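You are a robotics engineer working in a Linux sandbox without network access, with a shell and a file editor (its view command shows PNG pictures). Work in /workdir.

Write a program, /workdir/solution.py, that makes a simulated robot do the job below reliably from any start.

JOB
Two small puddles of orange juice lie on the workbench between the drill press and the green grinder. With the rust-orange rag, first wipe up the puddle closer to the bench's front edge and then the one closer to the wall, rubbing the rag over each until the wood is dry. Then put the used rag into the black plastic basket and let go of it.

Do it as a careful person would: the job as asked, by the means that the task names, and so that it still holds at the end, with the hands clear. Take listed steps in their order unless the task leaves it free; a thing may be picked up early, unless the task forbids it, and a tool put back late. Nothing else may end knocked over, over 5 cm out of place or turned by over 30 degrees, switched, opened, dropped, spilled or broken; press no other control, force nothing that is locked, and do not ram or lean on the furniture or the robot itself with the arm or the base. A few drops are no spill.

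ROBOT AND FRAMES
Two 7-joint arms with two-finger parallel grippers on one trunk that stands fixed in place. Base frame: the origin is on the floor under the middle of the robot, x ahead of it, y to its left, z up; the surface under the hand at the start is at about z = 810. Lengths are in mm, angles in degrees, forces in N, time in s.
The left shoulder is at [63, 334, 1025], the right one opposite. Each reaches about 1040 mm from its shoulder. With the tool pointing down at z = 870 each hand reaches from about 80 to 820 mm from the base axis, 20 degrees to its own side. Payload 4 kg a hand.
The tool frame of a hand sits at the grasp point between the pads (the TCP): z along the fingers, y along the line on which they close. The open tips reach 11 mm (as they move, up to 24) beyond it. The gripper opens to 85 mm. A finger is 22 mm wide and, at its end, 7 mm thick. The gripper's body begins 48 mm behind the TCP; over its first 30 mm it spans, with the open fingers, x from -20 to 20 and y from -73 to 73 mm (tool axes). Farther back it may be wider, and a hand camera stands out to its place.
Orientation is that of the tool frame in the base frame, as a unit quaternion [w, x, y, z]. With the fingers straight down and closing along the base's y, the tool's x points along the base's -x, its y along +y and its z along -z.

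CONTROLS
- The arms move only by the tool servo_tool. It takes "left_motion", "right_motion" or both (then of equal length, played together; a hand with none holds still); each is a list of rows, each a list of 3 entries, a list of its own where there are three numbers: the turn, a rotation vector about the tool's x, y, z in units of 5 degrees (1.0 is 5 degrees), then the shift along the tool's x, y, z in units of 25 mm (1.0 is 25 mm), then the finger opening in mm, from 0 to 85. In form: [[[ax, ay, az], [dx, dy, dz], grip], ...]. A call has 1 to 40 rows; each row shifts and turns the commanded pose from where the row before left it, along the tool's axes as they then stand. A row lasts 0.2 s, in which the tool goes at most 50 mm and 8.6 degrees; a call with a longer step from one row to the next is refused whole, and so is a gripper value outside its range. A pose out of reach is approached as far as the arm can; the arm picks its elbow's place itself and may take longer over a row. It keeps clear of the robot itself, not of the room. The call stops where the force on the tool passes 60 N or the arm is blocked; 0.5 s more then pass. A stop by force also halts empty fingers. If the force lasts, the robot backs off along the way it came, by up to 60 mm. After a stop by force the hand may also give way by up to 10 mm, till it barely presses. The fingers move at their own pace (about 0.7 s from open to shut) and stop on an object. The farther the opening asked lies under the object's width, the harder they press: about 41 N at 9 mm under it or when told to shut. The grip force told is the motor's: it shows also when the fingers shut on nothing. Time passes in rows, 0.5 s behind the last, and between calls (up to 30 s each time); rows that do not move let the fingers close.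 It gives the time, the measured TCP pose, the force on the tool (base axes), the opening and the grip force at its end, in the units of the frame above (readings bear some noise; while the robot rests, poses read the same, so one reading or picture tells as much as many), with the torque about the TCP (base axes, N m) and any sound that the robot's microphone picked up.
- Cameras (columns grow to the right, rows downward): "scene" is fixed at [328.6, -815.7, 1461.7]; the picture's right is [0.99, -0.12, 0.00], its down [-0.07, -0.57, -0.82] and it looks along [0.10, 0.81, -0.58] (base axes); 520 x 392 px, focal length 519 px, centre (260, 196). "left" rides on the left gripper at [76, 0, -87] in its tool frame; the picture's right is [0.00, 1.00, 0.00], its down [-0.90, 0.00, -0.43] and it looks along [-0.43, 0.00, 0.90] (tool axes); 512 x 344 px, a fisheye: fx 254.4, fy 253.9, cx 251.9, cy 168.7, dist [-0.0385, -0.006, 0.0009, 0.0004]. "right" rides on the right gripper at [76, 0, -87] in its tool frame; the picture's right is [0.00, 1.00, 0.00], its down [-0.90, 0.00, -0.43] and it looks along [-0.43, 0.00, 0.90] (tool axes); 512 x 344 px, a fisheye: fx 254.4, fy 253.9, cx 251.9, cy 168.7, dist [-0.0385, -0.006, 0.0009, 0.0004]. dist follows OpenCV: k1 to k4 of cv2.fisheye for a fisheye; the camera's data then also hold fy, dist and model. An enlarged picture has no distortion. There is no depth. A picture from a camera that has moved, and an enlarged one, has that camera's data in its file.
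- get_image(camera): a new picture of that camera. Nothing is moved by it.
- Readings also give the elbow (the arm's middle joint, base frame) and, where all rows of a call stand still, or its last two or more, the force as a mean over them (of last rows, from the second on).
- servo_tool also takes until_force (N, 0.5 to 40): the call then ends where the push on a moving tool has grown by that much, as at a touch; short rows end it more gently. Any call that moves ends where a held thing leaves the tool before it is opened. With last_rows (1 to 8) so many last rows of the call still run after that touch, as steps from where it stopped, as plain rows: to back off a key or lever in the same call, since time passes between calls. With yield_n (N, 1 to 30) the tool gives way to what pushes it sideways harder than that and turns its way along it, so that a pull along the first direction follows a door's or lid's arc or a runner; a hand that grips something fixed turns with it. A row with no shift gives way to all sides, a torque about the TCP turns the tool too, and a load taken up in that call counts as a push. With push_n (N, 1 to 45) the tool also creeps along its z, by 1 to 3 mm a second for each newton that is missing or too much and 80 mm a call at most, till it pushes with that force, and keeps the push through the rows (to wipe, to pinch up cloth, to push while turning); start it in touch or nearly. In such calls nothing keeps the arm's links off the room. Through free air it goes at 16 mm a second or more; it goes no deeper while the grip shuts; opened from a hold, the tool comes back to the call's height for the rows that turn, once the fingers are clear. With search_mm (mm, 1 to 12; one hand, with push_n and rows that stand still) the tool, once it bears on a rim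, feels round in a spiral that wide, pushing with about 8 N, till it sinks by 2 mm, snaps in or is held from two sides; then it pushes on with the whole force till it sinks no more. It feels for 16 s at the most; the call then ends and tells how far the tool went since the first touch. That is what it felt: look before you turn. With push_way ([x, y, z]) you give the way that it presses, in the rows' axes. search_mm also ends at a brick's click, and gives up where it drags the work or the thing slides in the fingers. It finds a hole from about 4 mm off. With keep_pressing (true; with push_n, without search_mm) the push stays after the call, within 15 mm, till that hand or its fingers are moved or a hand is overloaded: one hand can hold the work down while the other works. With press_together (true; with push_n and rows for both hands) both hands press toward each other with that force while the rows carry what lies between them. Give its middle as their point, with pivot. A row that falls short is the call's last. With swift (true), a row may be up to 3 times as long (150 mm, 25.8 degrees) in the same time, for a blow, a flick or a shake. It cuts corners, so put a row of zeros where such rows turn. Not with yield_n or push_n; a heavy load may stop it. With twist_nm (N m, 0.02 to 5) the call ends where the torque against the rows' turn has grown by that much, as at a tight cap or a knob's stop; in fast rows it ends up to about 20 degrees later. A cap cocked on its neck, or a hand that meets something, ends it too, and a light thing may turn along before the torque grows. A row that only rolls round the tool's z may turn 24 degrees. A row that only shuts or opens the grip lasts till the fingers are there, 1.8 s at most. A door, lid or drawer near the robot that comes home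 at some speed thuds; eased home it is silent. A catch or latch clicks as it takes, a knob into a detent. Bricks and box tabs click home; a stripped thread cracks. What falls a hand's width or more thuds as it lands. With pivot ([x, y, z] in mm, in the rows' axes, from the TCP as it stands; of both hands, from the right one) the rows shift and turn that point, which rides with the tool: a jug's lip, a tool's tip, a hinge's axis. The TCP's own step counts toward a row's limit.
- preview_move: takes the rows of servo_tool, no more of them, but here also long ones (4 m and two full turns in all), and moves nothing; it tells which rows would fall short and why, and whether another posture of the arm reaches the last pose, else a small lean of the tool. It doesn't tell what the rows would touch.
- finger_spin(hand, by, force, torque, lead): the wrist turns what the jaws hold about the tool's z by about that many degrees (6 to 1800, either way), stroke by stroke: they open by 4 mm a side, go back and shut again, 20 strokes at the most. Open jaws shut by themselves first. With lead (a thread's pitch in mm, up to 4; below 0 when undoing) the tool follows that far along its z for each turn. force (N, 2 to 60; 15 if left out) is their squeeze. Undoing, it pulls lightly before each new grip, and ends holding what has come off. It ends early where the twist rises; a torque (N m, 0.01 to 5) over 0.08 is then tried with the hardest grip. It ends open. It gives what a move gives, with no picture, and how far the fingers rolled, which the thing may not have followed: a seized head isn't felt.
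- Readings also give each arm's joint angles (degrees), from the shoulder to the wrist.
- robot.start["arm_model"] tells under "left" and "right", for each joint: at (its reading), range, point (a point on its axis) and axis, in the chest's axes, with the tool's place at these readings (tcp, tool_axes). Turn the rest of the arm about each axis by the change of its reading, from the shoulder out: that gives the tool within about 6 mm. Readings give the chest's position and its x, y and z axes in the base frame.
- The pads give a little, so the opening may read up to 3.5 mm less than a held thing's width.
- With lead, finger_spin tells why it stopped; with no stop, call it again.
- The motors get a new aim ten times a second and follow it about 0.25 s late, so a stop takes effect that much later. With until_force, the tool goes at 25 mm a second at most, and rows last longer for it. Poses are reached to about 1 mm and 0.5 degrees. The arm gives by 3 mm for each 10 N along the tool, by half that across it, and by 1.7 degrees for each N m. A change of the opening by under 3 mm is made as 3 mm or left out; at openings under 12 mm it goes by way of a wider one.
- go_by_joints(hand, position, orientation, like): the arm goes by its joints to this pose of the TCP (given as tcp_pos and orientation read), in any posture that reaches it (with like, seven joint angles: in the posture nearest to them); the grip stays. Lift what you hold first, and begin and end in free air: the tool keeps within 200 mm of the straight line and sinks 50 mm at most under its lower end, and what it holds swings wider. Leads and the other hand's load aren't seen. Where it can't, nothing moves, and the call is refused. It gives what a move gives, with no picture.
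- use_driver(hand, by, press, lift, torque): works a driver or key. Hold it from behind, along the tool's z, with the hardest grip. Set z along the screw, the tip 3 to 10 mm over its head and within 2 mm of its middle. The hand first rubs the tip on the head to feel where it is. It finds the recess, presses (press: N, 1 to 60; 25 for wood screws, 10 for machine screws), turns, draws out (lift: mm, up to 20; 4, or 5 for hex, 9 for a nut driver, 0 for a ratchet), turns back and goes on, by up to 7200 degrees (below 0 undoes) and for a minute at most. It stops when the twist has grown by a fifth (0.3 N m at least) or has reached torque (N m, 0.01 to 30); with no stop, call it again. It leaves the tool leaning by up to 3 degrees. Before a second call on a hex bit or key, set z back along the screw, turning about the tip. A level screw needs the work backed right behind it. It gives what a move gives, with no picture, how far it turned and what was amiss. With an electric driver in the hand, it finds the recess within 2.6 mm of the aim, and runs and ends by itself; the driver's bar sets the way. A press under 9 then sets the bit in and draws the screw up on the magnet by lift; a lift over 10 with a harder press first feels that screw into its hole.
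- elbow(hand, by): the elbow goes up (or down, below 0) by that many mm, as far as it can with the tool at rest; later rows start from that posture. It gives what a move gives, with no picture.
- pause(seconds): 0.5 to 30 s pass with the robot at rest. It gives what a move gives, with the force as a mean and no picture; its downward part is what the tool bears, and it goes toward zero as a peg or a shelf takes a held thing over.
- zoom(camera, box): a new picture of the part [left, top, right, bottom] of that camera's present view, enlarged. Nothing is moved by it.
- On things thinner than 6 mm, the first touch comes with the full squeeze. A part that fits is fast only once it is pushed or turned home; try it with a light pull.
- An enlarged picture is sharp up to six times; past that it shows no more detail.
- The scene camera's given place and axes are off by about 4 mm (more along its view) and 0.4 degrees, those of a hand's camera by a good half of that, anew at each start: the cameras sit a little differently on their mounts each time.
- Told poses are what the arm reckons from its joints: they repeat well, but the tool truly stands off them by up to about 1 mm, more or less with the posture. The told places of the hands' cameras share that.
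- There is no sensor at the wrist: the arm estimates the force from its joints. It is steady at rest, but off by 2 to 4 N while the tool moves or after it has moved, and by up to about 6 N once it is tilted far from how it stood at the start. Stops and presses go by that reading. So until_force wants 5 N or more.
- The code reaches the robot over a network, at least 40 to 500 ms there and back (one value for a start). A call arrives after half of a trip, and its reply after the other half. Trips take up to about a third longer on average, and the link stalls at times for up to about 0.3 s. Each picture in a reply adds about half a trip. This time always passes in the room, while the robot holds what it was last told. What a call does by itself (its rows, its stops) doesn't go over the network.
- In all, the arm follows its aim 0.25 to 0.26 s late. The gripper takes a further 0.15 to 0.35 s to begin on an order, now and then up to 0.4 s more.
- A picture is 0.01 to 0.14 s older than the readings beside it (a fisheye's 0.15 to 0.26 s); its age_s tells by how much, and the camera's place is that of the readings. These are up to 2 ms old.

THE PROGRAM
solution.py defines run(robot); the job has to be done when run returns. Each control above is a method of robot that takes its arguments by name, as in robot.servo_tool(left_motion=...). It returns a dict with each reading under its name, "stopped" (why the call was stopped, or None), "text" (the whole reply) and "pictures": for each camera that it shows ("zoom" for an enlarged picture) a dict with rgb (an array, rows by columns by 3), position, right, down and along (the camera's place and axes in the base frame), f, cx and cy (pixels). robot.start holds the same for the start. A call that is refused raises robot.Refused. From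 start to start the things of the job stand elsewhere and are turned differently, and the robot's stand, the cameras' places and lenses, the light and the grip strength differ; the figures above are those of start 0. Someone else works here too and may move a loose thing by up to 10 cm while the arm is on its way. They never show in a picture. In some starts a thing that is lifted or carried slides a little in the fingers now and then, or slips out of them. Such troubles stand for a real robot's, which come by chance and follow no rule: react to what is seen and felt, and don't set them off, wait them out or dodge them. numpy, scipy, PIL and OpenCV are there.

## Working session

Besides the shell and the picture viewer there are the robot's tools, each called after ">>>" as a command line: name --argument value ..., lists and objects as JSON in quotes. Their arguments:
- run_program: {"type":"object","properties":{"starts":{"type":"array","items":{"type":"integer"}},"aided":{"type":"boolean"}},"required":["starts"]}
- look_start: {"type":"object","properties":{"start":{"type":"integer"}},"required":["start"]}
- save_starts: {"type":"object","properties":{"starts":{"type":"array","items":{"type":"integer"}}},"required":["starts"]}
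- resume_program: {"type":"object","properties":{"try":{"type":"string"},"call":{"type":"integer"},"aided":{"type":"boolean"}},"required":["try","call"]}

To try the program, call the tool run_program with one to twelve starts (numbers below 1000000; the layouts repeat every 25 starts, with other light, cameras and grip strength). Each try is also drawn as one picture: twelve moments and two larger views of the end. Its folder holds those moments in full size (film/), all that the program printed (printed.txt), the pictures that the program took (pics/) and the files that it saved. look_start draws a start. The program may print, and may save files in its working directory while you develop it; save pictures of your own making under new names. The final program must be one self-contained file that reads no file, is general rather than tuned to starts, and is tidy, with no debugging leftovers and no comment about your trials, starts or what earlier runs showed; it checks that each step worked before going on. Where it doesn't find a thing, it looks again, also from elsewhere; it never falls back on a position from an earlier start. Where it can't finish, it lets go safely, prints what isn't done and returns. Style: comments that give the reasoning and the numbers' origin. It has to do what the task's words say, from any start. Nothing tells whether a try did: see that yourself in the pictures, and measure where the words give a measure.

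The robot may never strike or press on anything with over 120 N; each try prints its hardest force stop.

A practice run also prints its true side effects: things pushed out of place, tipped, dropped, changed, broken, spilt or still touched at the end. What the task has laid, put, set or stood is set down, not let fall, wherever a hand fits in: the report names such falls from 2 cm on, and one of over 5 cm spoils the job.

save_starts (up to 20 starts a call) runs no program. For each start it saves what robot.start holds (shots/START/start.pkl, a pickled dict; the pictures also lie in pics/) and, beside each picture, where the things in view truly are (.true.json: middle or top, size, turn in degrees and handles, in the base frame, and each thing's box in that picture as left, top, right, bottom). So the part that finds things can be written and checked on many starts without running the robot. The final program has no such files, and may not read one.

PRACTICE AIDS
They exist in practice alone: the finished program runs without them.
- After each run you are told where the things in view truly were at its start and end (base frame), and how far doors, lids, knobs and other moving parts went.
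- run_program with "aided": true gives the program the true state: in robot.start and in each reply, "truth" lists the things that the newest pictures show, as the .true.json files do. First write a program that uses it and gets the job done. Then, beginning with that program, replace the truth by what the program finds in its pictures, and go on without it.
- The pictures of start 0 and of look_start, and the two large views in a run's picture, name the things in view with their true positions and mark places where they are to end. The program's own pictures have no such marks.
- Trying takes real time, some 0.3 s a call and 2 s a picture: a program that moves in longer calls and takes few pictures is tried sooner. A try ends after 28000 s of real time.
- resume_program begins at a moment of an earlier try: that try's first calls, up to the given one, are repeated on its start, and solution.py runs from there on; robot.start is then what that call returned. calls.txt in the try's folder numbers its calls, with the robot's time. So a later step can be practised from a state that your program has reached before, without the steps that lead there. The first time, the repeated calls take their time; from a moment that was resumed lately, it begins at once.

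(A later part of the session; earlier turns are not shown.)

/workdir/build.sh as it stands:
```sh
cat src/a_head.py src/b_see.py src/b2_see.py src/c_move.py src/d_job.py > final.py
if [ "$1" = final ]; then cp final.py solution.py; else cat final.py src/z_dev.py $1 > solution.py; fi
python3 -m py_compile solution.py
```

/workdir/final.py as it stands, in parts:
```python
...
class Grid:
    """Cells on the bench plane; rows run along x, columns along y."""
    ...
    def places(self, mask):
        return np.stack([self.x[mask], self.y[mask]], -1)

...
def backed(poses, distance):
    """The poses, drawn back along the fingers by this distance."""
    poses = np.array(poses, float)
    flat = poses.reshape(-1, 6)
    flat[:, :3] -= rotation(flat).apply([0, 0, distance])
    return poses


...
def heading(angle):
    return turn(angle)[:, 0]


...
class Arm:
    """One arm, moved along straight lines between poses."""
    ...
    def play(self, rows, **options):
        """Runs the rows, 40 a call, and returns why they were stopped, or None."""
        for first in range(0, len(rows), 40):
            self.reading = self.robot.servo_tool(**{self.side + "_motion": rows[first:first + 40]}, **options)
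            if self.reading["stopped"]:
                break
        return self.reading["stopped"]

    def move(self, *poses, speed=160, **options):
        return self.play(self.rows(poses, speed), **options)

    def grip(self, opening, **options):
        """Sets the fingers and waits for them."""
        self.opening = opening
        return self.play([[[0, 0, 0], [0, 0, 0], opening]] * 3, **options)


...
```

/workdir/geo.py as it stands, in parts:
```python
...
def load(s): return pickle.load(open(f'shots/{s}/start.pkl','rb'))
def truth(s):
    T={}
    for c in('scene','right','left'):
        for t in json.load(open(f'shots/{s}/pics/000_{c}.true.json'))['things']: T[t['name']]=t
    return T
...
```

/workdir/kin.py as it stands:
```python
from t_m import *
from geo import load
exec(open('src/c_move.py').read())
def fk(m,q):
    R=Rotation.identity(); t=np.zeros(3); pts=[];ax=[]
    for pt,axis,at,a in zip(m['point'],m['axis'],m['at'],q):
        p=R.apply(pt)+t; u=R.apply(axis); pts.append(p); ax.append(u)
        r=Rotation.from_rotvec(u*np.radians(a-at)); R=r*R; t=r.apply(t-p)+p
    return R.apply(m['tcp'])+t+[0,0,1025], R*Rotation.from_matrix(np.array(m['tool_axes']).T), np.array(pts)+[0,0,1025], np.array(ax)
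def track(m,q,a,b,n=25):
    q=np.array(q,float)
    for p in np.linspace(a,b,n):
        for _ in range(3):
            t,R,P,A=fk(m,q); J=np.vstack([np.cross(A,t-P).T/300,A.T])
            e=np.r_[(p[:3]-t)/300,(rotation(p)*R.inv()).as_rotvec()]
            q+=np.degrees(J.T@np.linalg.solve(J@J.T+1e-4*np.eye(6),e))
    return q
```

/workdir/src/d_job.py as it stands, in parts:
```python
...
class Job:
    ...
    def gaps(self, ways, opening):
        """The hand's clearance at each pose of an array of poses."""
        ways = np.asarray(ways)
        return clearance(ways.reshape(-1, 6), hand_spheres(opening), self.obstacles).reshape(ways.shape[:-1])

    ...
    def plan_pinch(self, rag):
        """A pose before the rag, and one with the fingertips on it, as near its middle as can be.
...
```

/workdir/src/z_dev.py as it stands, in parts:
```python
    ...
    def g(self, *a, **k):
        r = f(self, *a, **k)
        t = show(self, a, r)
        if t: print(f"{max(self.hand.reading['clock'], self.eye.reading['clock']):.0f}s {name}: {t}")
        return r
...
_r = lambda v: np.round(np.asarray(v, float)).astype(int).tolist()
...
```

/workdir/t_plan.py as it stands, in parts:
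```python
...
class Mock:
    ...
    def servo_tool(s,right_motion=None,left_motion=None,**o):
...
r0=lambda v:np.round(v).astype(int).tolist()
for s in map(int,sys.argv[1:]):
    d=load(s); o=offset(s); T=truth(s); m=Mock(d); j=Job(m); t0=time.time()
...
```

>>> run_program --starts '[12,20,3,7,6,18]'

```text
start 12: the program ran to its end; ended at 152 s after 92 calls; force stops 0; side effects: none; picture: runs/015_start12/film.png
truly, at the start (base frame, mm): shop rag middle [820.0, -52.0, 811.0], its own corners [[921.0, -101.0, 811.0], [919.0, -101.0, 813.0], [721.0, -96.0, 812.0], [721.0, -99.0, 811.0]], 52% lying open; plastic basket middle [401.0, -112.0, 855.0], turned -108.0 degrees; drill press guard middle [506.0, 230.0, 1300.0], turned to 85.0 degrees (shut 0.0, open 85.0); wire wheel middle [540.0, -325.0, 970.0], turned to 0.0 degrees (shut 0.0, open 360.0); drill press chuck middle [640.0, 230.0, 1207.0], turned to 0.0 degrees (shut 0.0, open 360.0); drill press quill middle [640.0, 230.0, 1307.0], slid to -0.0 (shut 0.0, open 70.0); aluminium spacer middle [430.0, 240.0, 820.0], turned -90.0 degrees; bench grinder switch middle [450.0, -460.0, 853.0], turned to -0.0 degrees (shut 0.0, open 50.0); drill press feed lever middle [690.0, 126.0, 1370.0], turned to -0.0 degrees (shut 0.0, open 120.0); pine cleat middle [430.0, 350.0, 820.0], turned -90.0 degrees
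truly, at the end (base frame, mm): shop rag middle [403.0, -96.0, 827.0], its own corners [[438.0, -106.0, 819.0], [438.0, -106.0, 816.0], [367.0, -156.0, 817.0], [369.0, -153.0, 815.0]], 19% lying open; plastic basket middle [401.0, -112.0, 855.0], turned -109.0 degrees; drill press guard middle [506.0, 230.0, 1300.0], turned to 85.0 degrees (shut 0.0, open 85.0); wire wheel middle [540.0, -325.0, 970.0], turned to 0.0 degrees (shut 0.0, open 360.0); drill press chuck middle [640.0, 230.0, 1207.0], turned to 0.0 degrees (shut 0.0, open 360.0); drill press quill middle [640.0, 230.0, 1307.0], slid to -0.0 (shut 0.0, open 70.0); aluminium spacer middle [430.0, 240.0, 820.0], turned -90.0 degrees; pine cleat middle [430.0, 350.0, 820.0], turned -90.0 degrees; bench grinder switch middle [450.0, -460.0, 853.0], turned to -0.0 degrees (shut 0.0, open 50.0); angle bracket middle [746.0, -250.0, 835.0], turned -90.0 degrees
truly, parts that move: drill press guard turns from 0 (shut) to 85 (open) degrees: 85 at the start, 85 to 85 on the way, 85 at the end; wire wheel turns from 0 (shut) to 360 (open) degrees: 0 at the start, 0 to 0 on the way, 0 at the end; drill press chuck turns from 0 (shut) to 360 (open) degrees: 0 at the start, 0 to 0 on the way, 0 at the end; drill press quill slides from 0 (shut) to 70 (open) mm: -0 at the start, -0 to -0 on the way, -0 at the end; bench grinder switch turns from 0 (shut) to 50 (open) degrees: -0 at the start, -0 to -0 on the way, -0 at the end; drill press feed lever turns from 0 (shut) to 120 (open) degrees: -0 at the start, -0 to -0 on the way, -0 at the end
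basket ([402, -114], 72)
9s survey: d[552, 132] g[570, -294] p[[421, 64], [601, -44]]
rag [807, -49] 18720
pinch [800, -51, 834, 15, 19, 5]
scenario ('travel', 1, 0.35)
35s take_rag: [746, -64, 975, 15, 19, 5] w6.8 f6.6
SLIP at [692, -41, 1040, 14, 20, 6]
Again: the rag slipped out
rag [684, -40] 15792
pinch [683, -40, 835, 30, 4, 2]
61s take_rag: [669, -46, 977, 30, 4, 2] w3.2 f15.0
98s wet_places: 0
133s wet_places: 0
basket ([400, -114], 72)
The wood is dry and the rag is in the basket.

start 20: the program ran to its end; ended at 153 s after 92 calls; force stops 0; side effects: none; picture: runs/015_start20/film.png
truly, at the start (base frame, mm): shop rag middle [820.0, -2.0, 811.0], its own corners [[921.0, -51.0, 811.0], [919.0, -51.0, 813.0], [721.0, -46.0, 812.0], [721.0, -49.0, 811.0]], 52% lying open; plastic basket middle [400.0, -173.0, 855.0], turned 157.0 degrees; drill press chuck middle [640.0, 280.0, 1207.0], turned to 0.0 degrees (shut 0.0, open 360.0); aluminium spacer middle [430.0, 290.0, 820.0], turned -90.0 degrees; drill press quill middle [640.0, 280.0, 1307.0], slid to -0.0 (shut 0.0, open 70.0); wire wheel middle [540.0, -275.0, 970.0], turned to 0.0 degrees (shut 0.0, open 360.0); pine cleat middle [430.0, 400.0, 820.0], turned -90.0 degrees
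truly, at the end (base frame, mm): shop rag middle [398.0, -179.0, 828.0], its own corners [[382.0, -157.0, 815.0], [383.0, -142.0, 815.0], [442.0, -176.0, 815.0], [445.0, -168.0, 817.0]], 19% lying open; plastic basket middle [400.0, -173.0, 855.0], turned 157.0 degrees; wire wheel middle [540.0, -275.0, 970.0], turned to 0.0 degrees (shut 0.0, open 360.0); drill press guard middle [506.0, 280.0, 1300.0], turned to 85.0 degrees (shut 0.0, open 85.0); bench grinder switch middle [450.0, -410.0, 853.0], turned to -0.0 degrees (shut 0.0, open 50.0); drill press chuck middle [640.0, 280.0, 1207.0], turned to 0.0 degrees (shut 0.0, open 360.0); aluminium spacer middle [430.0, 290.0, 820.0], turned -90.0 degrees; pine cleat middle [430.0, 400.0, 820.0], turned -90.0 degrees; angle bracket middle [746.0, -200.0, 835.0], turned -90.0 degrees; buffing wheel middle [540.0, -585.0, 970.0], turned to 0.0 degrees (shut 0.0, open 360.0)
truly, parts that move: drill press chuck turns from 0 (shut) to 360 (open) degrees: 0 at the start, 0 to 0 on the way, 0 at the end; drill press quill slides from 0 (shut) to 70 (open) mm: -0 at the start, -0 to -0 on the way, -0 at the end; wire wheel turns from 0 (shut) to 360 (open) degrees: 0 at the start, 0 to 0 on the way, 0 at the end; drill press feed lever turns from 0 (shut) to 120 (open) degrees: -0 at the start, -0 to -0 on the way, -0 at the end; drill press guard turns from 0 (shut) to 85 (open) degrees: 85 at the start, 85 to 85 on the way, 85 at the end; bench grinder switch turns from 0 (shut) to 50 (open) degrees: -0 at the start, -0 to -0 on the way, -0 at the end; buffing wheel turns from 0 (shut) to 360 (open) degrees: 0 at the start, 0 to 0 on the way, 0 at the end
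basket ([400, -176], 156)
10s survey: d[556, 184] g[567, -242] p[[424, 121], [604, 3]]
rag [813, 2] 18752
pinch [805, -2, 833, 30, 22, 12]
scenario ('travel', 1, 1.0)
35s take_rag: [747, -36, 976, 30, 21, 12] w2.7 f34.8
SLIP at [402, 80, 1040, 30, 0, 0]
Again: the rag slipped out
rag [398, 85] 15744
pinch [398, 85, 835, 45, 0, 0]
62s take_rag: [398, 84, 980, 45, 0, 0] w3.1 f42.5
96s wet_places: 0
133s wet_places: 0
basket ([400, -176], 156)
The wood is dry and the rag is in the basket.

start 3: the program ran to its end; ended at 144 s after 94 calls; force stops 0; side effects: none; picture: runs/015_start3/film.png
truly, at the start (base frame, mm): shop rag middle [870.0, -52.0, 811.0], its own corners [[971.0, -101.0, 811.0], [969.0, -101.0, 813.0], [771.0, -96.0, 812.0], [771.0, -99.0, 811.0]], 52% lying open; plastic basket middle [427.0, -208.0, 855.0], turned 126.0 degrees; drill press chuck middle [690.0, 230.0, 1207.0], turned to 0.0 degrees (shut 0.0, open 360.0); wire wheel middle [590.0, -325.0, 970.0], turned to 0.0 degrees (shut 0.0, open 360.0); drill press quill middle [690.0, 230.0, 1307.0], slid to -0.0 (shut 0.0, open 70.0); aluminium spacer middle [480.0, 240.0, 820.0], turned -90.0 degrees; pine cleat middle [480.0, 350.0, 820.0], turned -90.0 degrees; drill press feed lever middle [740.0, 126.0, 1370.0], turned to -0.0 degrees (shut 0.0, open 120.0); bench grinder switch middle [500.0, -460.0, 853.0], turned to -0.0 degrees (shut 0.0, open 50.0)
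truly, at the end (base frame, mm): shop rag middle [430.0, -211.0, 826.0], its own corners [[406.0, -183.0, 815.0], [405.0, -195.0, 815.0], [483.0, -174.0, 816.0], [467.0, -168.0, 815.0]], 18% lying open; plastic basket middle [427.0, -208.0, 855.0], turned 126.0 degrees; wire wheel middle [590.0, -325.0, 970.0], turned to 0.0 degrees (shut 0.0, open 360.0); drill press guard middle [556.0, 230.0, 1300.0], turned to 85.0 degrees (shut 0.0, open 85.0); bench grinder switch middle [500.0, -460.0, 853.0], turned to -0.0 degrees (shut 0.0, open 50.0); drill press chuck middle [690.0, 230.0, 1207.0], turned to 0.0 degrees (shut 0.0, open 360.0); drill press quill middle [690.0, 230.0, 1307.0], slid to -0.0 (shut 0.0, open 70.0); aluminium spacer middle [480.0, 240.0, 820.0], turned -90.0 degrees; pine cleat middle [480.0, 350.0, 820.0], turned -90.0 degrees
truly, parts that move: drill press chuck turns from 0 (shut) to 360 (open) degrees: 0 at the start, 0 to 0 on the way, 0 at the end; wire wheel turns from 0 (shut) to 360 (open) degrees: 0 at the start, 0 to 0 on the way, 0 at the end; drill press quill slides from 0 (shut) to 70 (open) mm: -0 at the start, -0 to -0 on the way, -0 at the end; drill press feed lever turns from 0 (shut) to 120 (open) degrees: -0 at the start, -0 to -0 on the way, -0 at the end; bench grinder switch turns from 0 (shut) to 50 (open) degrees: -0 at the start, -0 to -0 on the way, -0 at the end; drill press guard turns from 0 (shut) to 85 (open) degrees: 85 at the start, 85 to 85 on the way, 85 at the end
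basket ([428, -210], 126)
10s survey: d[604, 132] g[619, -293] p[[474, 69], [653, -48]]
rag [858, -49] 18256
pinch [849, -52, 832, 15, 29, 8]
scenario ('travel', 7, 1.0)
34s take_rag: [771, -71, 976, 15, 28, 8] w3.5 f9.3
69s wet_places: 0
101s wet_places: 0
SLIP at [428, -208, 1110, -55, 0, 0]
Again: the rag slipped out
rag [421, -198] 9728
pinch [421, -198, 835, 30, 0, 0]
127s take_rag: [420, -199, 982, 30, 0, 0] w7.3 f38.3
basket ([428, -212], 126)
The wood is dry and the rag is in the basket.

start 7: the program ran to its end; ended at 150 s after 99 calls; force stops 0; side effects: none; picture: runs/015_start7/film.png
truly, at the start (base frame, mm): shop rag middle [870.0, -52.0, 811.0], its own corners [[971.0, -101.0, 811.0], [969.0, -101.0, 813.0], [771.0, -96.0, 812.0], [771.0, -99.0, 811.0]], 52% lying open; plastic basket middle [437.0, -183.0, 855.0], turned 141.0 degrees; aluminium spacer middle [480.0, 240.0, 820.0], turned -90.0 degrees; wire wheel middle [590.0, -325.0, 970.0], turned to 0.0 degrees (shut 0.0, open 360.0); drill press chuck middle [690.0, 230.0, 1207.0], turned to 0.0 degrees (shut 0.0, open 360.0); pine cleat middle [480.0, 350.0, 820.0], turned -90.0 degrees; drill press quill middle [690.0, 230.0, 1307.0], slid to -0.0 (shut 0.0, open 70.0); bench grinder switch middle [500.0, -460.0, 853.0], turned to -0.0 degrees (shut 0.0, open 50.0); drill press feed lever middle [740.0, 126.0, 1370.0], turned to -0.0 degrees (shut 0.0, open 120.0)
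truly, at the end (base frame, mm): shop rag middle [428.0, -177.0, 829.0], its own corners [[467.0, -206.0, 821.0], [472.0, -215.0, 821.0], [399.0, -205.0, 818.0], [402.0, -199.0, 815.0]], 15% lying open; plastic basket middle [437.0, -183.0, 855.0], turned 141.0 degrees; wire wheel middle [590.0, -325.0, 970.0], turned to 0.0 degrees (shut 0.0, open 360.0); drill press guard middle [556.0, 230.0, 1300.0], turned to 85.0 degrees (shut 0.0, open 85.0); drill press chuck middle [690.0, 230.0, 1207.0], turned to 0.0 degrees (shut 0.0, open 360.0); drill press quill middle [690.0, 230.0, 1307.0], slid to -0.0 (shut 0.0, open 70.0); aluminium spacer middle [480.0, 240.0, 820.0], turned -90.0 degrees; pine cleat middle [480.0, 350.0, 820.0], turned -90.0 degrees
truly, parts that move: wire wheel turns from 0 (shut) to 360 (open) degrees: 0 at the start, 0 to 0 on the way, 0 at the end; drill press chuck turns from 0 (shut) to 360 (open) degrees: 0 at the start, 0 to 0 on the way, 0 at the end; drill press quill slides from 0 (shut) to 70 (open) mm: -0 at the start, -0 to -0 on the way, -0 at the end; bench grinder switch turns from 0 (shut) to 50 (open) degrees: -0 at the start, -0 to -0 on the way, -0 at the end; drill press feed lever turns from 0 (shut) to 120 (open) degrees: -0 at the start, -0 to -0 on the way, -0 at the end; drill press guard turns from 0 (shut) to 85 (open) degrees: 85 at the start, 85 to 85 on the way, 85 at the end
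basket ([434, -178], 140)
10s survey: d[604, 132] g[620, -299] p[[472, 71], [650, -45]]
rag [860, -46] 19328
pinch [850, -48, 832, 15, 29, 8]
scenario ('rub', 3, 0.5)
33s take_rag: [773, -68, 973, 15, 28, 7] w3.2 f11.5
67s wet_places: 0
SLIP at [639, -9, 837, -60, 4, 1]
Again: the rag slipped out
rag [636, -18] 10384
pinch [635, -19, 835, 30, 4, 2]
102s take_rag: [623, -27, 978, 30, 4, 2] w7.3 f32.4
134s wet_places: 0
basket ([432, -178], 140)
The wood is dry and the rag is in the basket.

start 6: the program ran to its end; ended at 184 s after 109 calls; force stops 0; side effects: none; picture: runs/015_start6/film.png
truly, at the start (base frame, mm): shop rag middle [770.0, -2.0, 811.0], its own corners [[871.0, -51.0, 811.0], [869.0, -51.0, 813.0], [671.0, -46.0, 812.0], [671.0, -49.0, 811.0]], 52% lying open; plastic basket middle [448.0, -135.0, 855.0], turned -179.0 degrees; drill press guard middle [456.0, 280.0, 1300.0], turned to 85.0 degrees (shut 0.0, open 85.0); drill press chuck middle [590.0, 280.0, 1207.0], turned to 0.0 degrees (shut 0.0, open 360.0); drill press quill middle [590.0, 280.0, 1307.0], slid to -0.0 (shut 0.0, open 70.0); wire wheel middle [490.0, -275.0, 970.0], turned to 0.0 degrees (shut 0.0, open 360.0); drill press feed lever middle [640.0, 176.0, 1370.0], turned to -0.0 degrees (shut 0.0, open 120.0); aluminium spacer middle [380.0, 290.0, 820.0], turned -90.0 degrees; bench grinder switch middle [400.0, -410.0, 853.0], turned to -0.0 degrees (shut 0.0, open 50.0)
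truly, at the end (base frame, mm): shop rag middle [473.0, -154.0, 827.0], its own corners [[437.0, -164.0, 815.0], [437.0, -168.0, 815.0], [458.0, -126.0, 815.0], [470.0, -117.0, 822.0]], 17% lying open; plastic basket middle [448.0, -135.0, 855.0], turned -179.0 degrees; wire wheel middle [490.0, -275.0, 970.0], turned to 0.0 degrees (shut 0.0, open 360.0); drill press guard middle [456.0, 280.0, 1300.0], turned to 85.0 degrees (shut 0.0, open 85.0); drill press chuck middle [590.0, 280.0, 1207.0], turned to 0.0 degrees (shut 0.0, open 360.0); bench grinder switch middle [400.0, -410.0, 853.0], turned to -0.0 degrees (shut 0.0, open 50.0); drill press quill middle [590.0, 280.0, 1307.0], slid to -0.0 (shut 0.0, open 70.0); aluminium spacer middle [380.0, 290.0, 820.0], turned -90.0 degrees; pine cleat middle [380.0, 400.0, 820.0], turned -90.0 degrees; angle bracket middle [750.0, -200.0, 835.0], turned -90.0 degrees
truly, parts that move: drill press guard turns from 0 (shut) to 85 (open) degrees: 85 at the start, 85 to 85 on the way, 85 at the end; drill press chuck turns from 0 (shut) to 360 (open) degrees: 0 at the start, 0 to 0 on the way, 0 at the end; drill press quill slides from 0 (shut) to 70 (open) mm: -0 at the start, -0 to -0 on the way, -0 at the end; wire wheel turns from 0 (shut) to 360 (open) degrees: 0 at the start, 0 to 0 on the way, 0 at the end; drill press feed lever turns from 0 (shut) to 120 (open) degrees: -0 at the start, -0 to -0 on the way, -0 at the end; bench grinder switch turns from 0 (shut) to 50 (open) degrees: -0 at the start, -0 to -0 on the way, -0 at the end; buffing wheel turns from 0 (shut) to 360 (open) degrees: 0 at the start, 0 to 0 on the way, 0 at the end
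basket ([446, -138], 0)
10s survey: d[504, 188] g[519, -251] p[[372, 117], [550, 1]]
rag [757, 1] 19632
pinch [752, -2, 834, 30, 13, 7]
scenario ('travel', 7, 0.6)
39s take_rag: [716, -24, 977, 30, 12, 7] w3.2 f11.4
doubt 0.03
doubt 0.03
77s wet_places: 0
117s wet_places: 0
SLIP at [520, -112, 1081, -37, 1, 0]
Again: the rag slipped out
rag [490, -100] 7680
pinch [469, -102, 835, 75, 1, 5]
Again: the rag is no longer where I aimed
rag [496, -108] 8240
pinch [474, -113, 834, 60, 8, 13]
163s take_rag: [452, -149, 979, 60, 7, 13] w5.1 f24.2
basket ([446, -132], 0)
The wood is dry and the rag is in the basket.

start 18: the program ran to its end; ended at 136 s after 86 calls; force stops 0; side effects: none; picture: runs/015_start18/film.png
truly, at the start (base frame, mm): shop rag middle [770.0, 48.0, 811.0], its own corners [[871.0, -1.0, 811.0], [869.0, -1.0, 813.0], [671.0, 4.0, 812.0], [671.0, 1.0, 811.0]], 52% lying open; plastic basket middle [338.0, -267.0, 855.0], turned 63.0 degrees; wire wheel middle [490.0, -225.0, 970.0], turned to 0.0 degrees (shut 0.0, open 360.0); drill press chuck middle [590.0, 330.0, 1207.0], turned to 0.0 degrees (shut 0.0, open 360.0); bench grinder switch middle [400.0, -360.0, 853.0], turned to -0.0 degrees (shut 0.0, open 50.0); drill press feed lever middle [640.0, 226.0, 1370.0], turned to -0.0 degrees (shut 0.0, open 120.0); aluminium spacer middle [380.0, 340.0, 820.0], turned -90.0 degrees; buffing wheel middle [490.0, -535.0, 970.0], turned to 0.0 degrees (shut 0.0, open 360.0); angle bracket middle [712.0, -150.0, 835.0], turned -90.0 degrees; pine cleat middle [380.0, 450.0, 820.0], turned -90.0 degrees
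truly, at the end (base frame, mm): shop rag middle [331.0, -285.0, 828.0], its own corners [[339.0, -264.0, 820.0], [363.0, -275.0, 815.0], [337.0, -326.0, 815.0], [347.0, -323.0, 817.0]], 17% lying open; plastic basket middle [338.0, -267.0, 855.0], turned 63.0 degrees; wire wheel middle [490.0, -225.0, 970.0], turned to 0.0 degrees (shut 0.0, open 360.0); drill press guard middle [456.0, 330.0, 1300.0], turned to 85.0 degrees (shut 0.0, open 85.0); bench grinder switch middle [400.0, -360.0, 853.0], turned to -0.0 degrees (shut 0.0, open 50.0); buffing wheel middle [490.0, -535.0, 970.0], turned to 0.0 degrees (shut 0.0, open 360.0); drill press chuck middle [590.0, 330.0, 1207.0], turned to 0.0 degrees (shut 0.0, open 360.0); drill press quill middle [590.0, 330.0, 1307.0], slid to -0.0 (shut 0.0, open 70.0); aluminium spacer middle [380.0, 340.0, 820.0], turned -90.0 degrees; pine cleat middle [380.0, 450.0, 820.0], turned -90.0 degrees; brass door knob middle [310.0, -640.0, 857.0], turned 0.0 degrees
truly, parts that move: wire wheel turns from 0 (shut) to 360 (open) degrees: 0 at the start, 0 to 0 on the way, 0 at the end; drill press chuck turns from 0 (shut) to 360 (open) degrees: 0 at the start, 0 to 0 on the way, 0 at the end; bench grinder switch turns from 0 (shut) to 50 (open) degrees: -0 at the start, -0 to -0 on the way, -0 at the end; drill press feed lever turns from 0 (shut) to 120 (open) degrees: -0 at the start, -0 to -0 on the way, -0 at the end; buffing wheel turns from 0 (shut) to 360 (open) degrees: 0 at the start, 0 to 0 on the way, 0 at the end; drill press guard turns from 0 (shut) to 85 (open) degrees: 85 at the start, 85 to 85 on the way, 85 at the end; drill press quill slides from 0 (shut) to 70 (open) mm: -0 at the start, -0 to -0 on the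 way, -0 at the end
basket ([332, -266], 62)
10s survey: d[504, 228] g[517, -197] p[[367, 171], [546, 56]]
rag [753, 57] 19664
pinch [747, 54, 834, 30, 17, 10]
scenario ('fake', 0, 0)
35s take_rag: [700, 26, 976, 30, 17, 10] w3.1 f10.7
FAKE basket
doubt 0.56
basket ([334, -264], 64)
Again: the basket seemed to have moved
77s wet_places: 0
FAKE basket
doubt 0.61
basket ([334, -264], 64)
Again: the basket seemed to have moved
116s wet_places: 0
basket ([338, -264], 64)
The wood is dry and the rag is in the basket.
```

View /workdir/runs/015_start6/film.png

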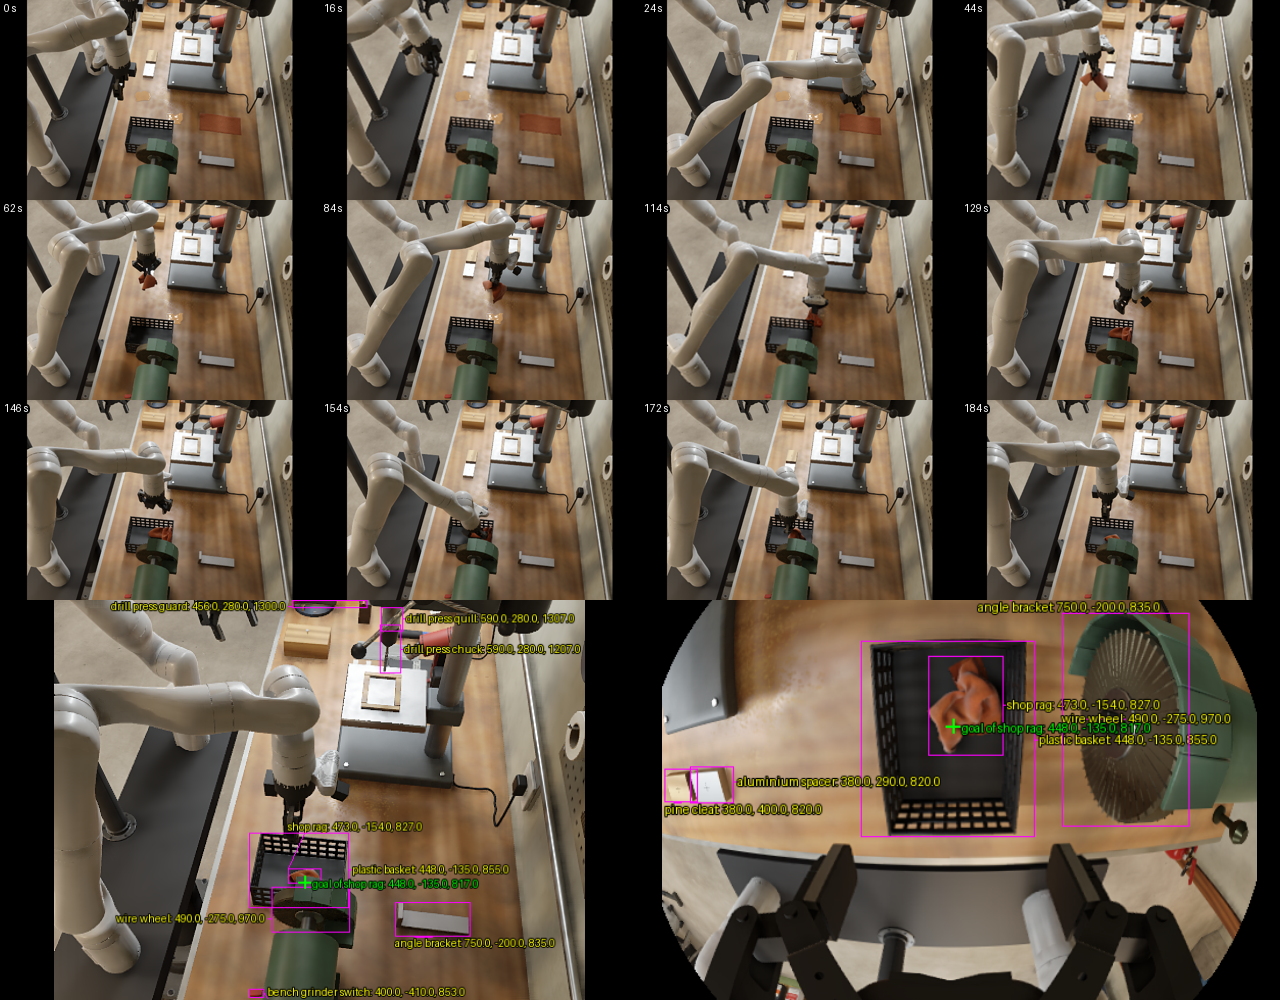

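```bash
cd /workdir && cat > t_r.py <<'E'
import sys,time
src=open('t_plan.py').read(); exec(src[:src.index('for s in map')])
d=load(0)
for o in ((0,0),(100,0),(100,100),(0,100)):
    o=np.array(o,float); j=Job(Mock(d)); j.drill_press=o+(502,130); j.grinder=o+(518,-298); j.basket=(o+(380,-160),90); out=[]
    for ang in range(0,360,45):
        c=o+(765,-52)+100*heading(ang); g=Grid(c-(100,50),c+(100,50),4); rag=g.places(g.x>0)
        try:
            h,p=j.plan_pinch(rag); tip=backed(p,-20)
            out.append(f"{ang}:{r0(tip[:2]-c)}y{p[3]:.0f}l{np.hypot(*p[4:]):.0f}g{j.gaps([h,p],65).min():.0f}")
        except Unfinished as e: out.append(f'{ang}:{e}')
    print(o,' '.join(out))
E
python3 t_r.py
```

```text
[0. 0.] 0:[-2, -2]y15l30g20 45:[-2, -2]y30l30g34 90:[-2, -2]y30l20g34 135:[-2, -2]y30l10g39 180:[-2, -2]y30l5g40 225:[-2, 0]y15l5g40 270:[-2, -2]y15l10g39 315:[-2, -2]y15l20g26
[100.   0.] 0:[-22, -2]y15l45g26 45:[-20, -2]y15l45g26 90:[-2, -2]y30l35g31 135:[-2, -2]y30l20g37 180:[-2, -2]y15l15g38 225:[-2, 0]y15l15g38 270:[-2, -2]y15l25g36 315:[0, -2]y15l40g29
[100. 100.] 0:[-42, -22]y30l45g26 45:[-60, 0]y30l45g26 90:[-2, -2]y30l45g26 135:[-2, -2]y30l30g34 180:[-2, -2]y30l20g37 225:[-2, -2]y30l20g37 270:[-2, -2]y15l30g34 315:[0, -2]y15l45g26
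[  0. 100.] 0:[-2, -2]y30l35g27 45:[-2, 0]y30l40g29 90:[-2, -2]y30l30g34 135:[-2, -2]y30l15g38 180:[-2, -2]y30l10g39 225:[-2, -2]y30l10g39 270:[-2, -2]y15l15g38 315:[-2, -2]y15l25g36
```

```bash
cd /workdir && cat > e10.py <<'E'

def run(robot):
    a, l = Arm(robot, 'right', -150), Arm(robot, 'left', 160); a.opening = 0
    def show(t, r): print(t, r['clock'], _r(r['right_tcp_pos']), r['right_gripper_width'], r['right_gripper_force'], _r(r['right_wrist_force']), 'L', _r(r['left_tcp_pos']), r['left_gripper_width'], r['left_gripper_force'], r['stopped'])
    a.move(np.array([430, 81, 1040, 90, 0, 0.])); robot.get_image(camera='right')
    z = np.array([0, -0.9, -0.436]); y = np.array([1., 0, 0])
    for sgn in (1, -1):
        R = Rotation.from_matrix(np.stack([np.cross(sgn * y, z), sgn * y, z], 1))
        if R.apply([1, 0, 0])[2] > 0: continue
        l.reading = robot.go_by_joints(hand='left', position=(np.array([430, 100, 975]) - 130 * z).tolist(), orientation=np.roll(R.as_quat(), 1).tolist())
    show('left there', l.reading)
    l.play([[[0, 0, 0], [0, 0, 0.65], 85]] * 8); l.grip(0); show('left shut', l.reading); robot.get_image(camera='scene')
    for k in range(3):
        a.reading = robot.servo_tool(right_motion=[[[0, 0, 0], [0, 0, -0.4], 0]] * 5); show('pull', a.reading)
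    show('pause', robot.pause(seconds=2)); robot.get_image(camera='scene'); robot.get_image(camera='right')
E
sh build.sh e10.py
```

```text
(no output)
```

>>> resume_program --try "011_start42" --call 25

```text
start 42: the program ran to its end; ended at 60 s after 12 calls; force stops 0; side effects: rag is still touched; rag was laid on the spill, not wiped over it; picture: runs/016_start42/film.png
truly, at the start (base frame, mm): shop rag middle [820.0, -2.0, 811.0], its own corners [[921.0, -51.0, 811.0], [919.0, -51.0, 813.0], [721.0, -46.0, 812.0], [721.0, -49.0, 811.0]], 52% lying open; plastic basket middle [402.0, -112.0, 855.0], turned 146.0 degrees; drill press guard middle [506.0, 280.0, 1300.0], turned to 85.0 degrees (shut 0.0, open 85.0); wire wheel middle [540.0, -275.0, 970.0], turned to 0.0 degrees (shut 0.0, open 360.0); drill press chuck middle [640.0, 280.0, 1207.0], turned to 0.0 degrees (shut 0.0, open 360.0); drill press quill middle [640.0, 280.0, 1307.0], slid to -0.0 (shut 0.0, open 70.0); bench grinder switch middle [450.0, -410.0, 853.0], turned to -0.0 degrees (shut 0.0, open 50.0); drill press feed lever middle [690.0, 176.0, 1370.0], turned to -0.0 degrees (shut 0.0, open 120.0); aluminium spacer middle [430.0, 290.0, 820.0], turned -90.0 degrees; buffing wheel middle [540.0, -585.0, 970.0], turned to 0.0 degrees (shut 0.0, open 360.0)
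truly, at the end (base frame, mm): shop rag middle [428.0, 87.0, 1027.0], its own corners [[428.0, 83.0, 941.0], [431.0, 90.0, 945.0], [397.0, 53.0, 1076.0], [419.0, 33.0, 1057.0]], 10% lying open; plastic basket middle [402.0, -112.0, 855.0], turned 146.0 degrees; aluminium spacer middle [430.0, 290.0, 820.0], turned -90.0 degrees; drill press guard middle [506.0, 280.0, 1300.0], turned to 85.0 degrees (shut 0.0, open 85.0); drill press chuck middle [640.0, 280.0, 1207.0], turned to 0.0 degrees (shut 0.0, open 360.0); drill press quill middle [640.0, 280.0, 1307.0], slid to -0.0 (shut 0.0, open 70.0); pine cleat middle [430.0, 400.0, 820.0], turned -90.0 degrees; drill press feed lever middle [690.0, 176.0, 1370.0], turned to -0.0 degrees (shut 0.0, open 120.0); wire wheel middle [540.0, -275.0, 970.0], turned to 0.0 degrees (shut 0.0, open 360.0)
truly, parts that move: drill press guard turns from 0 (shut) to 85 (open) degrees: 85 at the start, 85 to 85 on the way, 85 at the end; wire wheel turns from 0 (shut) to 360 (open) degrees: 0 at the start, 0 to 0 on the way, 0 at the end; drill press chuck turns from 0 (shut) to 360 (open) degrees: 0 at the start, 0 to 0 on the way, 0 at the end; drill press quill slides from 0 (shut) to 70 (open) mm: -0 at the start, -0 to -0 on the way, -0 at the end; bench grinder switch turns from 0 (shut) to 50 (open) degrees: -0 at the start, -0 to -0 on the way, -0 at the end; drill press feed lever turns from 0 (shut) to 120 (open) degrees: -0 at the start, -0 to -0 on the way, -0 at the end; buffing wheel turns from 0 (shut) to 360 (open) degrees: 0 at the start, 0 to 0 on the way, 0 at the end
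left there 44.7 [430, 81, 1041] 4.8 4.0 [1, 0, 0] L [430, 217, 1032] 85.3 0.1 None
left shut 50.2 [430, 81, 1041] 4.8 3.5 [2, 0, 0] L [430, 100, 975] 2.7 24.3 None
pull 52.7 [430, 81, 1091] 1.7 23.5 [1, 0, -2] L [430, 100, 975] 2.7 24.0 None
pull 54.4 [431, 84, 1120] 1.7 23.6 [1, 4, -29] L [430, 96, 986] 2.7 23.9 None
pull 56.6 [440, 92, 1114] 1.7 23.7 [0, 0, -6] L [431, 98, 986] 2.7 23.3 stopped in row 5 (right hand): the arm was blocked; the commanded pose is now the measured one
pause 59.3 [439, 92, 1114] 1.7 23.6 [-1, 0, -6] L [431, 98, 986] 2.7 23.6 None
```

```bash
cd /workdir && for r in runs/015_start{12,20,3,7,6}; do grep -oE ' w -?[01]\.[0-9] [0-9.]+' $r/moves.txt | tr '\n' ';'; echo; done; sh build.sh final; awk 'length>108{print FILENAME": "FNR": "length}' solution.py; sed -n '/^class Puddle/,/def search_rag/p' solution.py
```

```text
 w 0.0 35.3;
 w 0.0 34.0;
 w 0.0 30.4;
 w 0.0 27.3; w 0.0 27.5;
 w 0.0 27.8;
solution.py: 100: 112
solution.py: 128: 109
solution.py: 242: 109
solution.py: 424: 110
solution.py: 514: 111
solution.py: 603: 109
solution.py: 629: 110
solution.py: 658: 118
solution.py: 702: 112
solution.py: 754: 120
solution.py: 766: 109
solution.py: 793: 112
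solution.py: 870: 114
class Puddle:
    def __init__(self, outline):
        self.outline = outline
        self.middle = (outline.min(0) + outline.max(0)) / 2
        self.wet = outline    # the places that still need rubbing
        self.yaws = []        # of the hand, in the rubs so far


class Job:
    def __init__(self, robot):
        self.robot = robot
        self.hand, self.eye = Arm(robot, "right", -150), Arm(robot, "left", 160)
        self.drill_press = self.grinder = self.basket = None
        self.doubt_allowed = DOUBT
        self.puddles = []
        self.holding = False
        self.taken_from = None   # the pose above the place where the rag lay
        self.undone = []

    # -------------------------------------------------------------- looking

    def snap(self, camera):
        return self.labelled(self.robot.get_image(camera=camera)["pictures"][camera], camera)

    def labelled(self, picture, camera):
        """The picture with what it takes to tell where the camera's own fingers are."""
        return dict(picture, camera=camera, opening=(self.hand if camera == "right" else self.eye).width)

    def look(self):
        return [self.snap(camera) for camera in ("right", "left", "scene")]

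    def close_up(self, view, middle, half=90):
        """An enlarged picture of this square of the bench, or None if the view doesn't hold it."""
        corners = [[*(middle + offset), BENCH] for offset in itertools.product((-half, half), repeat=2)]
        u, v, _, _ = project(view, corners)
        height, width = view["rgb"].shape[:2]
        box = np.clip([u.min(), v.min(), u.max() + 1, v.max() + 1], 0, [width, height] * 2).astype(int)
        if (box[2:] - box[:2]).min() < 24:
            return None
        reply = self.robot.zoom(camera=view["camera"], box=box.tolist())
        return self.labelled(reply["pictures"]["zoom"], view["camera"])

    def lookouts(self):
        """Poses of the right hand from which the cameras overlook the wood between the machines."""
        if self.holding:
            # Well back, the rag hangs over the bench but not before the basket, as the left camera
            # sees it; and the right camera looks past the rag's side toward the front.
            return [within_reach([*(self.drill_press + offset), CARRY + 50, yaw, 0, 0])
                    for offset, yaw in (((120, -200), 90), ((60, -220), 45), ((-60, -160), 120))]
        return [camera_pose([*(self.drill_press + offset), BENCH + 420], 180, (17, 0))
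                for offset in ((-286, -200), (-230, -260), (-300, -140))]

    def find_puddles(self, pictures):
        """The two plainest puddles between the machines, the front one first, or None."""
        grid = Grid((self.drill_press[0] - 260, self.grinder[1] - 40), self.drill_press + (440, 40), 4)
        puddles = []
        for guess in puddle_guesses(pictures, grid)[:8]:
            close_ups = filter(None, (self.close_up(view, guess) for view in pictures[:2]))
            outlines = [puddle_outline(close_up, guess) for close_up in close_ups]
            outlines = [outline for outline in outlines if outline is not None]
            if outlines:
                puddles.append(Puddle(np.mean(outlines, axis=0)))
            if len(puddles) == 2:
                return sorted(puddles, key=lambda puddle: puddle.middle[0])
        return None

    def survey(self):
        """Finds the machines, the basket and the puddles, and posts the left camera."""
        pictures = [self.labelled(picture, camera) for camera, picture in self.robot.start["pictures"].items()]
        self.drill_press = find_drill_press(pictures)
        if self.drill_press is None:
            # Back toward the robot is always free, and shows the bench from another angle.
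            for arm in (self.eye, self.hand):
                self.steer(arm, np.array([260, *arm.pose[1:4], 15, 0]))
            self.drill_press = find_drill_press(pictures + self.look())
        if self.drill_press is None:
            raise Unfinished("I can't find the drill press")

        # The left camera watches from before the drill press, out of the right hand's way. It first
        # draws back from the chuck guard, and it rolls the long way round, where its wrist has room.
        post = camera_pose([*(self.drill_press + (-335, 195)), BENCH + 390], 500, 33 * heading(-45))
        here = self.eye.pose
        back = np.array([min(here[0], post[0]), *here[1:]])
        aside = np.array([*post[:3], 250, 0, 0])
        self.steer(self.eye, back, aside, aside + [0, 0, 0, 250, 0, 0], post, speed=200)

        for lookout in self.lookouts():
            self.steer(self.hand, lookout)
            pictures = self.look()
            corner, self.grinder = find_drill_press(pictures), find_grinder(pictures[0])
            if corner is None or self.grinder is None:
                continue
            self.drill_press, self.basket = corner, find_basket(pictures)
            self.puddles = self.find_puddles(pictures)
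            if self.basket and self.puddles:
                return
        raise Unfinished("I can't find the two machines, the basket and two puddles")

    def check_basket(self):
        """Checks that nobody has moved the basket; if it seems so, finds it afresh from the lookouts."""
        doubt = basket_doubt([self.snap("left"), self.snap("scene")], *self.basket)
        if doubt < self.doubt_allowed:
            return
        for lookout in self.lookouts():
            self.travel(lookout)
            found = find_basket(self.look())
            if found:
                if np.linalg.norm(found[0] - self.basket[0]) < 10:
                    self.doubt_allowed = doubt + DOUBT   # that view misleads, and would do so again
                self.basket = found
                raise Setback("the basket seemed to have moved")
        raise Unfinished("I can't find the basket any more")

    def rag_places(self, pictures):
        """Where the rag lies, on the bench between the machines or before them, or None."""
        return find_rag(pictures, Grid((self.drill_press[0] - 330, self.grinder[1] - 250),
                                       self.drill_press + (460, 150), 4))

    # -------------------------------------------------------------- moving

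    @property
    def obstacles(self):
        things = [(self.drill_press, 0, DRILL_PRESS), (self.grinder, 0, GRINDER),
                  (*(self.basket or (None, 0)), BASKET_WALLS)]
        return [thing for thing in things if thing[0] is not None]

    def off_basket(self, places):
        """For places on the bench: the distance from the basket and the direction away from it."""
        middle, yaw = self.basket
        local = (places - middle) @ turn(yaw)
        beyond = local - np.clip(local, -BASKET / 2, BASKET / 2)
        distance = np.linalg.norm(beyond, axis=-1)
        away = np.where(distance[..., None] > 0, beyond, local + 1e-6) @ turn(-yaw)
        return distance, away / np.linalg.norm(away, axis=-1, keepdims=True)

    def check_hold(self):
        # The pinched fold reads 3 to 4 mm, empty fingers read 0.
        if self.holding and self.hand.width < 0.7:
            self.holding = False
            raise Setback("the rag slipped out")

    def steer(self, arm, *poses, **options):
        """Moves through the poses, and checks that the arm arrived and the rag is still held."""
        stopped = arm.move(*poses, **options)
        self.check_hold()
        if stopped or np.linalg.norm((arm.pose - poses[-1])[:2]) > 12:
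            raise Setback(f"the {arm.side} hand didn't arrive ({stopped or 'out of reach'})")

    def feel_down(self, z):
        """Lowers the hand slowly, to this height or till it touches something; True if it did."""
        touched = self.hand.move(raised(self.hand.pose, z), speed=25, until_force=6)
        self.check_hold()
        return bool(touched)

    def gaps(self, ways, opening):
        """The hand's clearance at each pose of an array of poses."""
        ways = np.asarray(ways)
        return clearance(ways.reshape(-1, 6), hand_spheres(opening), self.obstacles).reshape(ways.shape[:-1])

    def best_way(self, ways, costs, opening):
        """The cheapest of the ways (lists of poses) that is free; gaps under 20 mm cost extra."""
        gaps = self.gaps(ways, opening).min(1)
        if not (gaps > 3).any():
            raise Unfinished("the hand has no room there")
        return ways[np.where(gaps > 3, costs - 2 * np.minimum(gaps, 20), np.inf).argmin()]

    def above(self, pose):
        """The pose at carrying height, leant so that the wrist passes the drill press's overhang."""
        leans = np.array(list(itertools.product((-8, 0, 8, 16), repeat=2)))
        tops = [within_reach(raised(pose, max(pose[2], CARRY)) + [0, 0, 0, 0, *lean]) for lean in leans]
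        gaps = self.gaps([np.linspace(pose, top, 7)[1:] for top in tops], self.hand.opening)
        return tops[(np.linalg.norm(leans, axis=1) - np.minimum(gaps, 30).sum(1)).argmin()]

    def travel(self, goal):
        """Rises, crosses at carrying height, straight or round one corner, and ends at the goal."""
        first, last = self.above(self.hand.pose), self.above(goal)
        spheres = hand_spheres(self.hand.opening)
        if self.holding:
            spheres = np.vstack([spheres, [0, 0, 40, 70]])   # the hanging rag

        def cost(corner):
            way = np.vstack([np.linspace(first, corner, 15), np.linspace(corner, last, 15)])
            gaps = np.minimum(clearance(way, spheres, self.obstacles), 35)
            return np.linalg.norm(np.diff(way[:, :2], axis=0), axis=1).sum() - 10 * (gaps.min() + gaps.mean())

        corners = [within_reach((first + last) / 2 + [x, y, 0, 0, 0, 0])
                   for x, y in itertools.product(range(-150, 101, 50), range(-150, 151, 50))]
        self.steer(self.hand, first, min(corners, key=cost), last, goal)

    # -------------------------------------------------------------- taking the rag

    def search_rag(self):
```

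```bash
cd /workdir && python3 - <<'E'
import geo,numpy as np
for s in range(25):
    T=geo.truth(s); o=np.round((np.array(T['shop rag']['centre'][:2])-(770,-52))/50)*50
    b=T.get('angle bracket'); print(s,o,b and (np.array(b['centre'][:2])-o).tolist(), b and b['size'], end=' | ')
E
grep -il "someone\|moved by" runs/*/*.txt | head
```

```text
0 [0. 0.] [702.0, -250.0] [40.0, 160.0, 50.0] | 1 [ 50. 100.] None None | 2 [100.  50.] None None | 3 [100.   0.] None None | 4 [  0. 100.] [692.0, -250.0] [40.0, 160.0, 50.0] | 5 [50.  0.] None None | 6 [ 0. 50.] None None | 7 [100.   0.] None None | 8 [50. 50.] None None | 9 [50. 50.] None None | 10 [50.  0.] None None | 11 [50. 50.] [712.0, -250.0] [40.0, 160.0, 50.0] | 12 [50.  0.] None None | 13 [50. 50.] None None | 14 [100. 100.] None None | 15 [50. 50.] None None | 16 [50.  0.] None None | 17 [50. 50.] None None | 18 [  0. 100.] [712.0, -250.0] [40.0, 160.0, 50.0] | 19 [50.  0.] None None | 20 [50. 50.] None None | 21 [50. 50.] [709.0, -250.0] [40.0, 160.0, 50.0] | 22 [ 50. 100.] None None | 23 [0. 0.] None None | 24 [0. 0.] [690.0, -250.0] [40.0, 160.0, 50.0] | 
```

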